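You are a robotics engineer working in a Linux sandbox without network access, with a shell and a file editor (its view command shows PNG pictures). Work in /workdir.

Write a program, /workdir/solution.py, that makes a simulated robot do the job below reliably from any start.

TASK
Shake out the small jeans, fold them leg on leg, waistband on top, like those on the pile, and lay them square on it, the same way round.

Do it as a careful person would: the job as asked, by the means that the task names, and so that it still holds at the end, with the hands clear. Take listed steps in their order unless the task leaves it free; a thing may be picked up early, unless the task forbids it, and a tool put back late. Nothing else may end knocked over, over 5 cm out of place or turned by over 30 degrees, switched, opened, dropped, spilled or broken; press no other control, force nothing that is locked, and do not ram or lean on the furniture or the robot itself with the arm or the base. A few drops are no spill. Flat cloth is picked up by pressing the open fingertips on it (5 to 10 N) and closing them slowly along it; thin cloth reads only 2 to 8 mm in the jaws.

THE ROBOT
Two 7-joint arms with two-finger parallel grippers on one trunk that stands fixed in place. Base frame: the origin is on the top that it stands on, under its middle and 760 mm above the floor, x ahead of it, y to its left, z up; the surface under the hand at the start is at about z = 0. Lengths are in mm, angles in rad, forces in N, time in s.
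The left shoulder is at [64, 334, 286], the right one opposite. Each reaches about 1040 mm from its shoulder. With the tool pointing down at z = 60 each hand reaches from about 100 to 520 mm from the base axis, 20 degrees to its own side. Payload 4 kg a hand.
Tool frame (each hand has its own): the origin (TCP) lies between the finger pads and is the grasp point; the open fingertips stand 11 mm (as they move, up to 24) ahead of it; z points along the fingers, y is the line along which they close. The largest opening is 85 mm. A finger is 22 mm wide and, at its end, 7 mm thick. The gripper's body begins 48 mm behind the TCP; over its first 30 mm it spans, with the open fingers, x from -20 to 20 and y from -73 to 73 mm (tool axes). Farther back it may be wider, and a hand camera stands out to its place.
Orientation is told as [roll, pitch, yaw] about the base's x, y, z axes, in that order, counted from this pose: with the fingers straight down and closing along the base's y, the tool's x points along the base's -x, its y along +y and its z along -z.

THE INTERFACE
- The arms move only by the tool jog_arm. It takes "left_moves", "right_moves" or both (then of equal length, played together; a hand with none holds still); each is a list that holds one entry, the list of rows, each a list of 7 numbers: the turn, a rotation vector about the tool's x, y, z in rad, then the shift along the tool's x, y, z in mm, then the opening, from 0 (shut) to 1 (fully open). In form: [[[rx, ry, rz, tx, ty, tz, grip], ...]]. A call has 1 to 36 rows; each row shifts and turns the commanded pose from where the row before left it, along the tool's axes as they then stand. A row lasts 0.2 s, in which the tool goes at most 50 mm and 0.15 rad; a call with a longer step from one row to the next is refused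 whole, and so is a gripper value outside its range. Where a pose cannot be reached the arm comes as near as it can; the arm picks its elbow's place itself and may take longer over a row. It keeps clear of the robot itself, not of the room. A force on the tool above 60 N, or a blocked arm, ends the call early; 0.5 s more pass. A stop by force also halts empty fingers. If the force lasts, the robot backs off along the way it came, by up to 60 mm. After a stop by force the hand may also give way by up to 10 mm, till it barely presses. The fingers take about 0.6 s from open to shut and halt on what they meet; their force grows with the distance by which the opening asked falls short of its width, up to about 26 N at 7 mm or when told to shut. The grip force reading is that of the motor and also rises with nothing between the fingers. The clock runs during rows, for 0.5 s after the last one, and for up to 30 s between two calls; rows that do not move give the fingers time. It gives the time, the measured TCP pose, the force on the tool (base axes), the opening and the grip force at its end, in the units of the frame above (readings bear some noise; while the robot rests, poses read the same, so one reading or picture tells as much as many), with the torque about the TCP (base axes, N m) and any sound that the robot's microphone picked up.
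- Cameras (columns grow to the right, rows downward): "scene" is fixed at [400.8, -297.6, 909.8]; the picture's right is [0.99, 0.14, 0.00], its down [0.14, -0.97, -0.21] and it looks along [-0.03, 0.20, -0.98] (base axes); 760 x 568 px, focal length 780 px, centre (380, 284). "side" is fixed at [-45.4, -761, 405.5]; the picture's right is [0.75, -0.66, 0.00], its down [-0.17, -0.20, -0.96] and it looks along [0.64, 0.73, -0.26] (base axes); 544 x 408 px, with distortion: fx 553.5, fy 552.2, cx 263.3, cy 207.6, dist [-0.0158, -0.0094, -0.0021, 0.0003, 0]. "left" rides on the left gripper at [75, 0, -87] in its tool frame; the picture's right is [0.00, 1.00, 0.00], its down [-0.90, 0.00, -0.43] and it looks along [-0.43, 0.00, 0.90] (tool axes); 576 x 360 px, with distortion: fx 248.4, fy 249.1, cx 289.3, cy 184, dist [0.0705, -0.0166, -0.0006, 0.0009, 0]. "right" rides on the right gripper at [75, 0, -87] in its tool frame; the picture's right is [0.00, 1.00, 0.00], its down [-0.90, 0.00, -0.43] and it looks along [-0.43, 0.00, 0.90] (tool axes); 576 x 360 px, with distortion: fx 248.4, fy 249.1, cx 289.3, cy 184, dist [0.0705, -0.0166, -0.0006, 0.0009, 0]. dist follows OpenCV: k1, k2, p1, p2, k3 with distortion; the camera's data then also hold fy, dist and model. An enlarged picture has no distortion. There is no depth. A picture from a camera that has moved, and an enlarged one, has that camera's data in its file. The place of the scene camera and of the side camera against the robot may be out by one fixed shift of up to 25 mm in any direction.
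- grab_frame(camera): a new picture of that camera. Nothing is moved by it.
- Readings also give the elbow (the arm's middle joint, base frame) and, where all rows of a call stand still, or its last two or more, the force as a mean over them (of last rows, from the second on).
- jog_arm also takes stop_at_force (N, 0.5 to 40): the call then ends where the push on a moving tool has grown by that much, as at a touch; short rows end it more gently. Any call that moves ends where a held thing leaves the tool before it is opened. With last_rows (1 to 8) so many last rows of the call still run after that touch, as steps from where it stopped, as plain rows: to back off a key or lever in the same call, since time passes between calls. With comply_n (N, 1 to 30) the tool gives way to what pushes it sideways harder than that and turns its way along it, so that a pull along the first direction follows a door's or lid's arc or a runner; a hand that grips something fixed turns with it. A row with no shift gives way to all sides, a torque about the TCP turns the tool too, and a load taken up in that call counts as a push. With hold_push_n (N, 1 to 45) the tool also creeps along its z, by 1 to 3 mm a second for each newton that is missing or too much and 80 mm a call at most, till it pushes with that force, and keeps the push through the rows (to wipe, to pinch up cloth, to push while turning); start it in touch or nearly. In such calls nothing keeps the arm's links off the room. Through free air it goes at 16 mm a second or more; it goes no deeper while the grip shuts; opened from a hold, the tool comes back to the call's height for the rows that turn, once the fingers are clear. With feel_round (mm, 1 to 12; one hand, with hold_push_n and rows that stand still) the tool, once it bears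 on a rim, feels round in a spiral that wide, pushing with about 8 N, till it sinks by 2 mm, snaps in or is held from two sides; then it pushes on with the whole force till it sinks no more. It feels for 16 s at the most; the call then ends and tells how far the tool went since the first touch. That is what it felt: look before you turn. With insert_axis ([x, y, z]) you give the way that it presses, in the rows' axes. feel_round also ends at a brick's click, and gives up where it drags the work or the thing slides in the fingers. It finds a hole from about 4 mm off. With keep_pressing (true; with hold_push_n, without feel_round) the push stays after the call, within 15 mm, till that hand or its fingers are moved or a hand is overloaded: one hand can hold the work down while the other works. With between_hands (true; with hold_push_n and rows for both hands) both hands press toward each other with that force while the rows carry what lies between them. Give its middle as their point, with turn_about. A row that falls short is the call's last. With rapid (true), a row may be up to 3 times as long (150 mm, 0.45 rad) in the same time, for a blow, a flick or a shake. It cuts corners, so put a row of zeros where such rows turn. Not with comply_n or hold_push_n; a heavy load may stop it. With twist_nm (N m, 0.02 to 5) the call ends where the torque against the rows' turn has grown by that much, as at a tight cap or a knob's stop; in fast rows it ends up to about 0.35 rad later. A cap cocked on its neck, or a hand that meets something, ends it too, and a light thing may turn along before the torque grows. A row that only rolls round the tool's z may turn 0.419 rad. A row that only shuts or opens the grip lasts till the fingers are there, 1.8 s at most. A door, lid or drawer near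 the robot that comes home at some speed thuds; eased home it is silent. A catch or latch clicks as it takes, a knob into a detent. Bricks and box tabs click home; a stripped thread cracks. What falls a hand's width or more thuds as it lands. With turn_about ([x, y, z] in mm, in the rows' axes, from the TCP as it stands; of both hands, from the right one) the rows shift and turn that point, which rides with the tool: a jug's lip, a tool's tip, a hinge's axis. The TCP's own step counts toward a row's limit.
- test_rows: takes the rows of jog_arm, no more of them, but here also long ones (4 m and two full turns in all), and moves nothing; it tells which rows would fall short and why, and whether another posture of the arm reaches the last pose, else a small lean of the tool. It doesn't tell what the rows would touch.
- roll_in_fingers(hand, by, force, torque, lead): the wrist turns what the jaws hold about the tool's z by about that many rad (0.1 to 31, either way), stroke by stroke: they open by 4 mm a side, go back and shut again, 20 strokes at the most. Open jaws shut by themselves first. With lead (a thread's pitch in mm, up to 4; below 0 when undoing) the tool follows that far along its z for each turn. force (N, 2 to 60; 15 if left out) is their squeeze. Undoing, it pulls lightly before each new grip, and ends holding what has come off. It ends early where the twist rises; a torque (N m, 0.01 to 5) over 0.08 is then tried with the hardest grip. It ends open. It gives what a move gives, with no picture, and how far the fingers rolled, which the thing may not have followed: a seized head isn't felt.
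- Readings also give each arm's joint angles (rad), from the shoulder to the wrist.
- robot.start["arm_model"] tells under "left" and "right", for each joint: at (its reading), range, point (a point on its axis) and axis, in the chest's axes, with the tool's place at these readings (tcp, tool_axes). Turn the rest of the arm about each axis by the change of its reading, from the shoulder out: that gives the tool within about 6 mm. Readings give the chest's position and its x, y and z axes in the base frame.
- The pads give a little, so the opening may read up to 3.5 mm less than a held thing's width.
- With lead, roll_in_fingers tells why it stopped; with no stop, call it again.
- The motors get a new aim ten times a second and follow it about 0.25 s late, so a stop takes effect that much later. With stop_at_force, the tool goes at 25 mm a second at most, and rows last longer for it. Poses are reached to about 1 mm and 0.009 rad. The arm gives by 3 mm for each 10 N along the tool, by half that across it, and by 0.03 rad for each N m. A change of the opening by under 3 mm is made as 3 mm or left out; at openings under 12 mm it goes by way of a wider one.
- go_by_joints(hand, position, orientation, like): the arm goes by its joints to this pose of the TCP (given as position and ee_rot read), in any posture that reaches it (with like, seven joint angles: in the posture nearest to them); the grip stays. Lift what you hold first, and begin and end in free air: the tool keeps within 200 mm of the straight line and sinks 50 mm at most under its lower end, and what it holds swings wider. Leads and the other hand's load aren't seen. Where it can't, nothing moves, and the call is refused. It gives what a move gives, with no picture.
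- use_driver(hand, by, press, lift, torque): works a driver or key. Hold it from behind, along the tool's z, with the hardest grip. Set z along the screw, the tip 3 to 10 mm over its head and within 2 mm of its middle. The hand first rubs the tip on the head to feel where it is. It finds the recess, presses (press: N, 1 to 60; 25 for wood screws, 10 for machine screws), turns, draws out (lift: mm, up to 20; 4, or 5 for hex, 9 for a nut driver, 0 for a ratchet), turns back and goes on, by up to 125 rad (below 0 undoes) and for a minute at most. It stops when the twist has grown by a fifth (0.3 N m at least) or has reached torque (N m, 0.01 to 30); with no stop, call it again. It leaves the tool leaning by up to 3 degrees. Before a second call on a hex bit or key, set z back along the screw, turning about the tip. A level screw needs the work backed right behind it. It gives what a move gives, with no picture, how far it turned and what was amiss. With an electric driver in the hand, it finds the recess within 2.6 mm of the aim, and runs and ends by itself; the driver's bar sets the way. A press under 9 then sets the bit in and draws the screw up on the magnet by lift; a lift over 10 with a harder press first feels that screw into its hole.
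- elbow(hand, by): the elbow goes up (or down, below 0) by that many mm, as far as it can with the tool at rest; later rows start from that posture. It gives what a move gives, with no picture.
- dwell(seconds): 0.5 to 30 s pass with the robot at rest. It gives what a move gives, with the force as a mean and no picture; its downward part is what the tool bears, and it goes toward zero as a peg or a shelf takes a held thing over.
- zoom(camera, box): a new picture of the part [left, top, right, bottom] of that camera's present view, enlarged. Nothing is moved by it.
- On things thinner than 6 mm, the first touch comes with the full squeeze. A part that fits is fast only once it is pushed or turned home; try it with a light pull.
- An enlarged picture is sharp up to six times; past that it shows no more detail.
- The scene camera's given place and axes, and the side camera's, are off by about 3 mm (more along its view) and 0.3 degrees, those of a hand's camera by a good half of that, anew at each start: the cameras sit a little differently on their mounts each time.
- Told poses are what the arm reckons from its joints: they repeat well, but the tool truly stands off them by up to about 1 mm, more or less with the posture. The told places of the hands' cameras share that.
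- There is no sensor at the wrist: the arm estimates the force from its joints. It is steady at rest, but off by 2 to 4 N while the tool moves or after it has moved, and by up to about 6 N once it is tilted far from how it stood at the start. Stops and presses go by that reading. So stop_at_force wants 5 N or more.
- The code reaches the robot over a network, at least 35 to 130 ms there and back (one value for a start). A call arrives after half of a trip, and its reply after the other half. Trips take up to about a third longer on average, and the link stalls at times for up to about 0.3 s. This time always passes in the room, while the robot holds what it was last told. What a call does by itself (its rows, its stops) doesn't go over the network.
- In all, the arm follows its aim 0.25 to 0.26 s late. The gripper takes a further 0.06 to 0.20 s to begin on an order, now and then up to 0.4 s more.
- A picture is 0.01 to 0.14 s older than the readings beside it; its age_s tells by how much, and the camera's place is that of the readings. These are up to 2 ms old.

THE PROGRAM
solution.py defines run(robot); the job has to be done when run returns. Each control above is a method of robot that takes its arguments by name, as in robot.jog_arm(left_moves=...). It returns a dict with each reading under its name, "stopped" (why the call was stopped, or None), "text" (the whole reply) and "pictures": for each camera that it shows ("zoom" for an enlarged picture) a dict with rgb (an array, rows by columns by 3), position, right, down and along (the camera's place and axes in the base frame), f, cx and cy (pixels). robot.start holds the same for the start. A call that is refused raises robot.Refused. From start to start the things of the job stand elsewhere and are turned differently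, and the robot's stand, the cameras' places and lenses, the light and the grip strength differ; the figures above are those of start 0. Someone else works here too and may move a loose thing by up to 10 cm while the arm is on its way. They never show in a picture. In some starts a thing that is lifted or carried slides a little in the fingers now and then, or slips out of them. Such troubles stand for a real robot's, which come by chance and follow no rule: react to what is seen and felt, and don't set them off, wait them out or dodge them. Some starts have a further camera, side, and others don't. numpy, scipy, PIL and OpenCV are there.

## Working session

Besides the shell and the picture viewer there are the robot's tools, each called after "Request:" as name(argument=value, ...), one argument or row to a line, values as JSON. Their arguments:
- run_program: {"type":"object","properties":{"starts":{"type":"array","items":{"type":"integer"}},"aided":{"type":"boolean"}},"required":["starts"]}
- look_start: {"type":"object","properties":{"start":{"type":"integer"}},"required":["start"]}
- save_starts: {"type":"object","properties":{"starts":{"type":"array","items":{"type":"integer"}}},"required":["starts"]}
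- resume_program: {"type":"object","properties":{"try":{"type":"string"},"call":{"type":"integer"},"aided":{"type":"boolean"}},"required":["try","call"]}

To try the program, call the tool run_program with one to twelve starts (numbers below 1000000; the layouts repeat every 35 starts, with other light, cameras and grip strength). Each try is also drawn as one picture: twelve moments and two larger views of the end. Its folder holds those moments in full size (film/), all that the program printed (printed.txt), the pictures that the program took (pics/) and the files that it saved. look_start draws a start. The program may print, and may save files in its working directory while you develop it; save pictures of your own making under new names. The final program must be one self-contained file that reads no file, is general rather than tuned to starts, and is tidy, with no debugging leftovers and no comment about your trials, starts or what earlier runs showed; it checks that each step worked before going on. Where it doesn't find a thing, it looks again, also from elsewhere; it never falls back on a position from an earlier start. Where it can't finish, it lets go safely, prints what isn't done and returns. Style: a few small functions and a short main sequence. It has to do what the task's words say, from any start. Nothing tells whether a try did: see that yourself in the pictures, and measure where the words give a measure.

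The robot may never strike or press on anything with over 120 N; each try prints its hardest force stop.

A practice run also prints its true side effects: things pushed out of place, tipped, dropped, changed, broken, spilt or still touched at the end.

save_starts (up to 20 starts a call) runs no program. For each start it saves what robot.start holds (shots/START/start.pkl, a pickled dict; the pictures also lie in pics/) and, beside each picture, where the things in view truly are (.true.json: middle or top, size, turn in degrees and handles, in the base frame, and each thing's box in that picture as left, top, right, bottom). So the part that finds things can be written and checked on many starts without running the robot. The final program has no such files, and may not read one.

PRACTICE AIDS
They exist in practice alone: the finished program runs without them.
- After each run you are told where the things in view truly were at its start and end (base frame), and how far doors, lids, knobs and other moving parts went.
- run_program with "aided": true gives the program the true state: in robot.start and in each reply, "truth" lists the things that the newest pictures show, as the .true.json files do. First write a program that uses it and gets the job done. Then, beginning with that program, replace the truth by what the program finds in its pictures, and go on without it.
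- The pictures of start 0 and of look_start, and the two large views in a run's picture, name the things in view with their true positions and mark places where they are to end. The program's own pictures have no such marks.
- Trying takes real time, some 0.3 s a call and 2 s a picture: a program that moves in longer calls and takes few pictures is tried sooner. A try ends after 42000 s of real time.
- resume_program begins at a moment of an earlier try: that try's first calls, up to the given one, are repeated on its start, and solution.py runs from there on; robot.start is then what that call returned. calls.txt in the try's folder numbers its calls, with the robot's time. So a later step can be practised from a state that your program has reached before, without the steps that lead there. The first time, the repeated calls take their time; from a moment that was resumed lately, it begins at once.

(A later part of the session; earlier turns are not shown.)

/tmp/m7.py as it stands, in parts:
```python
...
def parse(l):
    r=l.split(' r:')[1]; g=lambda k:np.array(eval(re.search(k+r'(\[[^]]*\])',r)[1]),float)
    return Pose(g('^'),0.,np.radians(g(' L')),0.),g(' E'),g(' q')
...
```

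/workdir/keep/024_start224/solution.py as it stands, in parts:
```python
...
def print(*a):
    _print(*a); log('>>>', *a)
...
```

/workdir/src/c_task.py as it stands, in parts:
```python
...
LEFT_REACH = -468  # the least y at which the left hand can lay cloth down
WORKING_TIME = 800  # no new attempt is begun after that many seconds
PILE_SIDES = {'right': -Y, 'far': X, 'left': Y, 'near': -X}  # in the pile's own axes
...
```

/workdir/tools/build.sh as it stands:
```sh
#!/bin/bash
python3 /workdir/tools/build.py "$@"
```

View /workdir/viz/b.png

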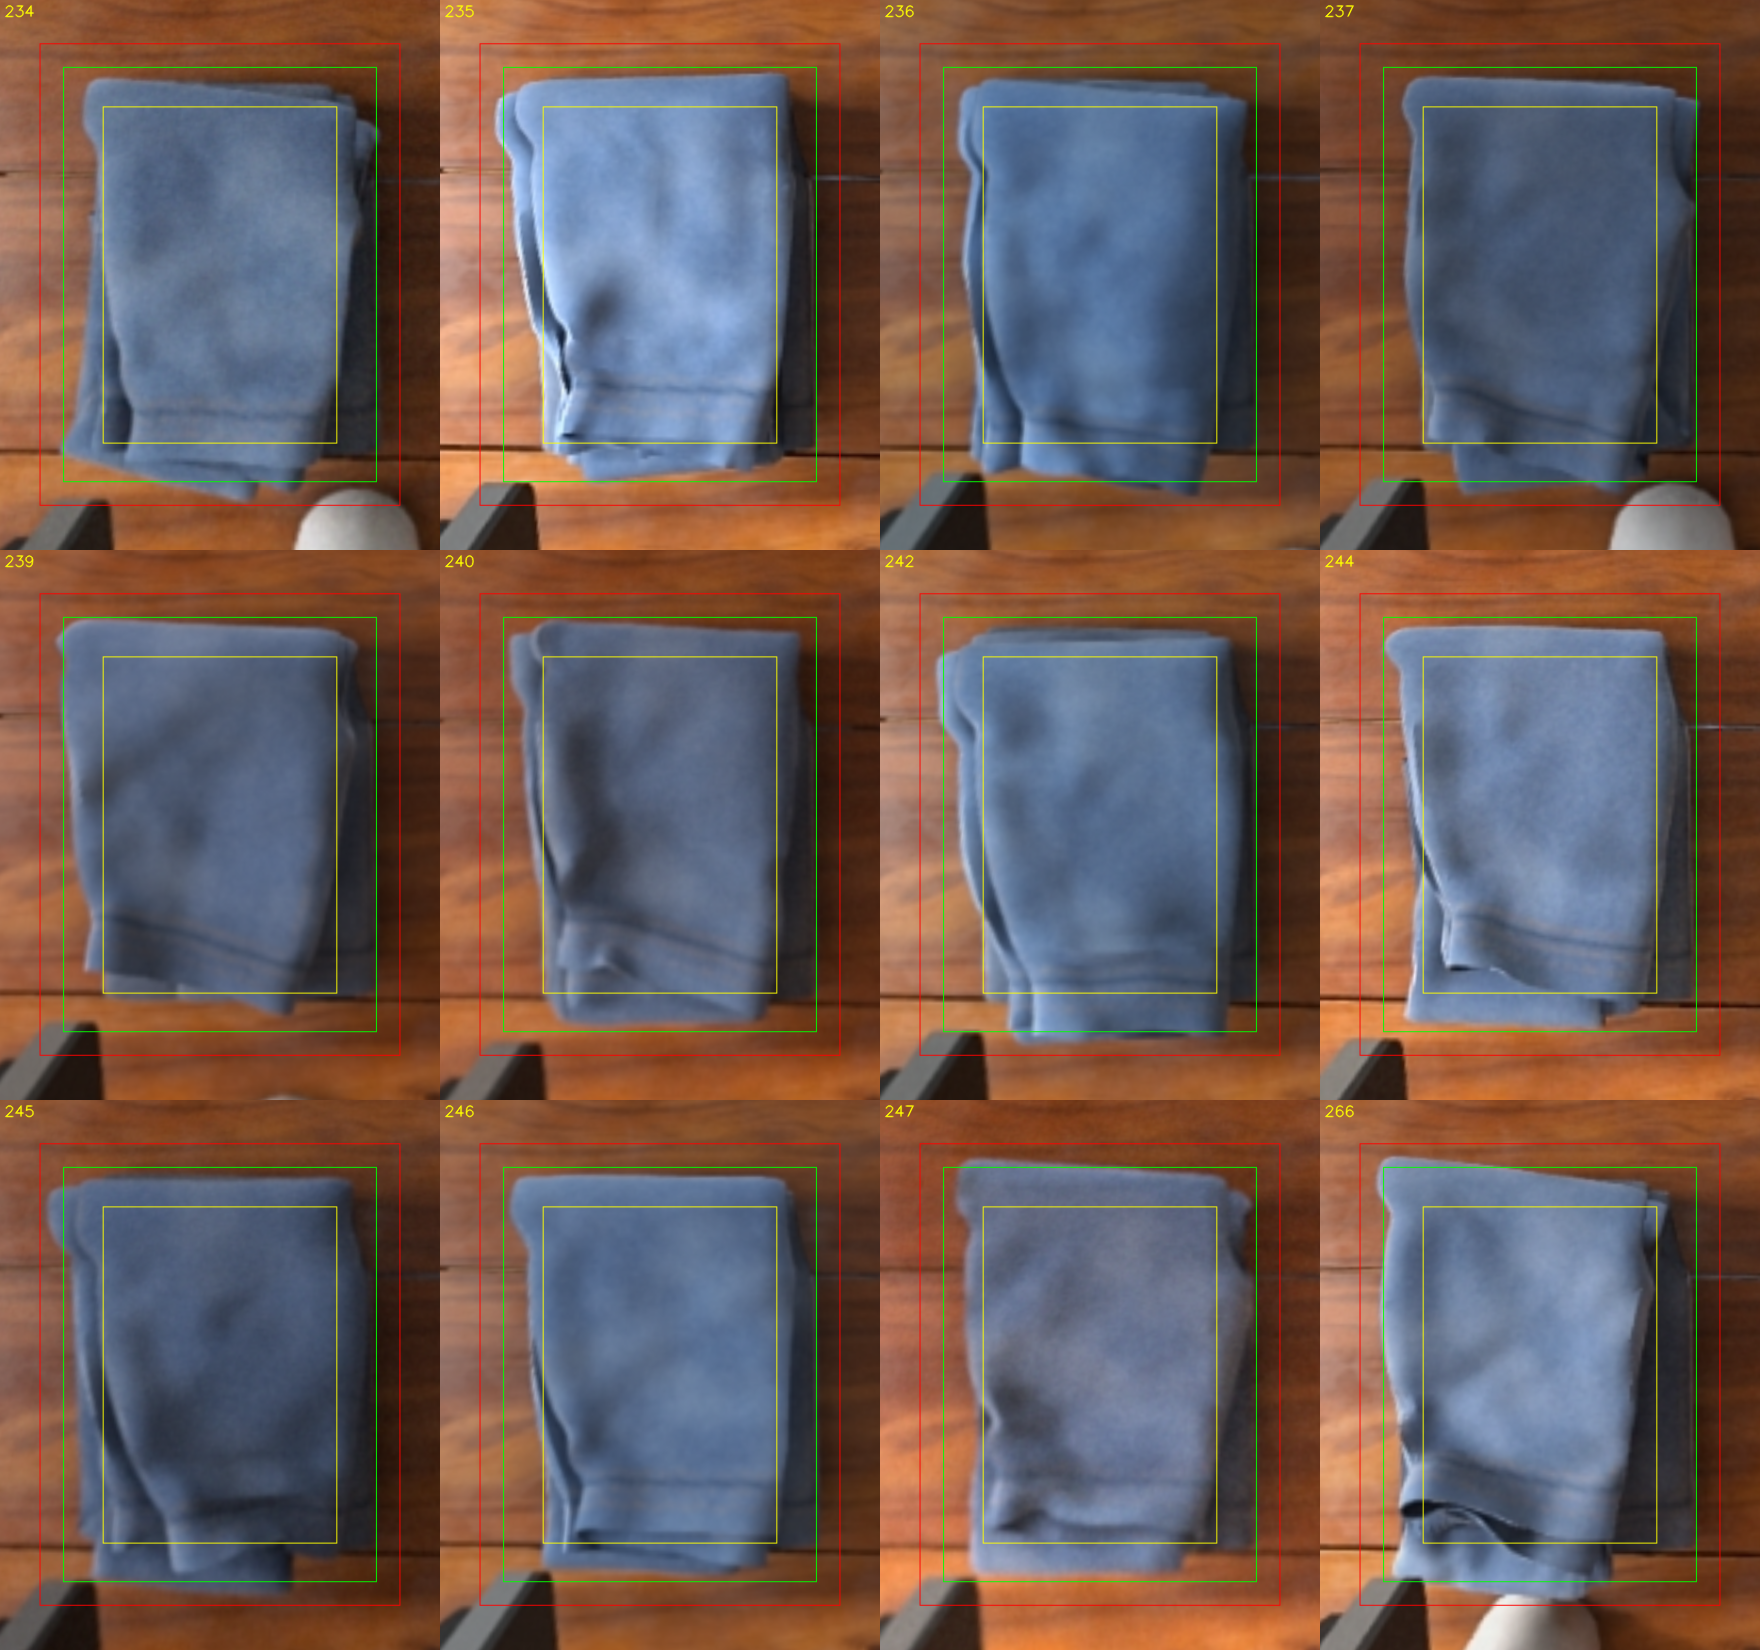

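```bash
cd /workdir; sed -i 's/^WORKING_TIME = 800 /WORKING_TIME = 2400 /' src/c_task.py; tools/build.sh >/dev/null; timeout 400 python3 tools/dry.py 3 | tail -3; tools/build.sh final; echo "--- diff to the file that ran"; diff keep/025_start266/solution.py solution.py; python3 -c "
import ast,solution; ast.parse(open('solution.py').read()); print('imports ok', callable(solution.run))"; echo "--- leftovers"; grep -n -i -E "open\(|truth|pickle|imwrite|\.save|debug|TODO|trial|layout|^import|^from" solution.py; echo "--- comments"; grep -n "#" solution.py | cut -c1-170
```

```text
[(228.5, 'left', 7, 8)] 249 4
   elbow left wall gap 276.0 at 237.0
   elbow right wall gap 334.0 at 36.0 wardrobe 189.0 at 31.0
1098 lines
--- diff to the file that ran
539c539
< WORKING_TIME = 800  # no new attempt is begun after that many seconds
---
> WORKING_TIME = 2400  # no new attempt is begun after that many seconds
imports ok True
--- leftovers
2:import re
3:from collections import namedtuple
4:from contextlib import suppress
5:from functools import partial
7:import cv2
8:import numpy as np
9:from scipy.optimize import minimize
10:from scipy.spatial.transform import Rotation
507:def waist_open(points):
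702:    check(waist_open(points), 'the waistband does not lie open')
860:            if waist_open(scan(arms, pile)):
--- comments
16:ELBOW_ROOM = {'left': 185, 'right': 70}  # how far an elbow may swing out behind its shoulder
17:POSTS = np.array([[0, 0, 45, 2000], [60, 330, 52, 330], [60, -330, 52, 330]])  # x, y, radius, height
18:RADII = np.array([25, 38, 38, 48, 30, 50, 48, 45, 45, 50, 50])  # balls along an arm, from the fingers on
26:# A pose of a hand. at: the point between the fingertips; yaw: heading of its camera side; lean: level
27:# vector toward which the fingers are tipped, by its length in rad; gap: opening. None is "as before".
40:# ---------------------------------------------------------------- geometry
96:# ---------------------------------------------------------------- arm model
222:# ---------------------------------------------------------------- motion
352:# ---------------------------------------------------------------- vision
354:CELL, CORNER, SHAPE = 2., np.array([-100., -1100.]), (600, 1000)  # the map of the table
357:                    (407, 212), (436, 262), (576, 300), (576, 360), (0, 360)])  # in a hand camera's picture
360:# along points from the end with the waistband to the other; half holds half the length and half the width.
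535:# ---------------------------------------------------------------- handling cloth
538:LEFT_REACH = -468  # the least y at which the left hand can lay cloth down
539:WORKING_TIME = 2400  # no new attempt is begun after that many seconds
540:PILE_SIDES = {'right': -Y, 'far': X, 'left': Y, 'near': -X}  # in the pile's own axes
541:HIP = 105  # how far below the waistband the far half is taken to be folded over
542:WAIST_PART = 358  # the length of jeans from the waistband to what lies on the middle of the pile
543:WAIST_X = -112  # where the waistband is to end, along the pile
637:# ---------------------------------------------------------------- looking
763:# ---------------------------------------------------------------- the steps
```

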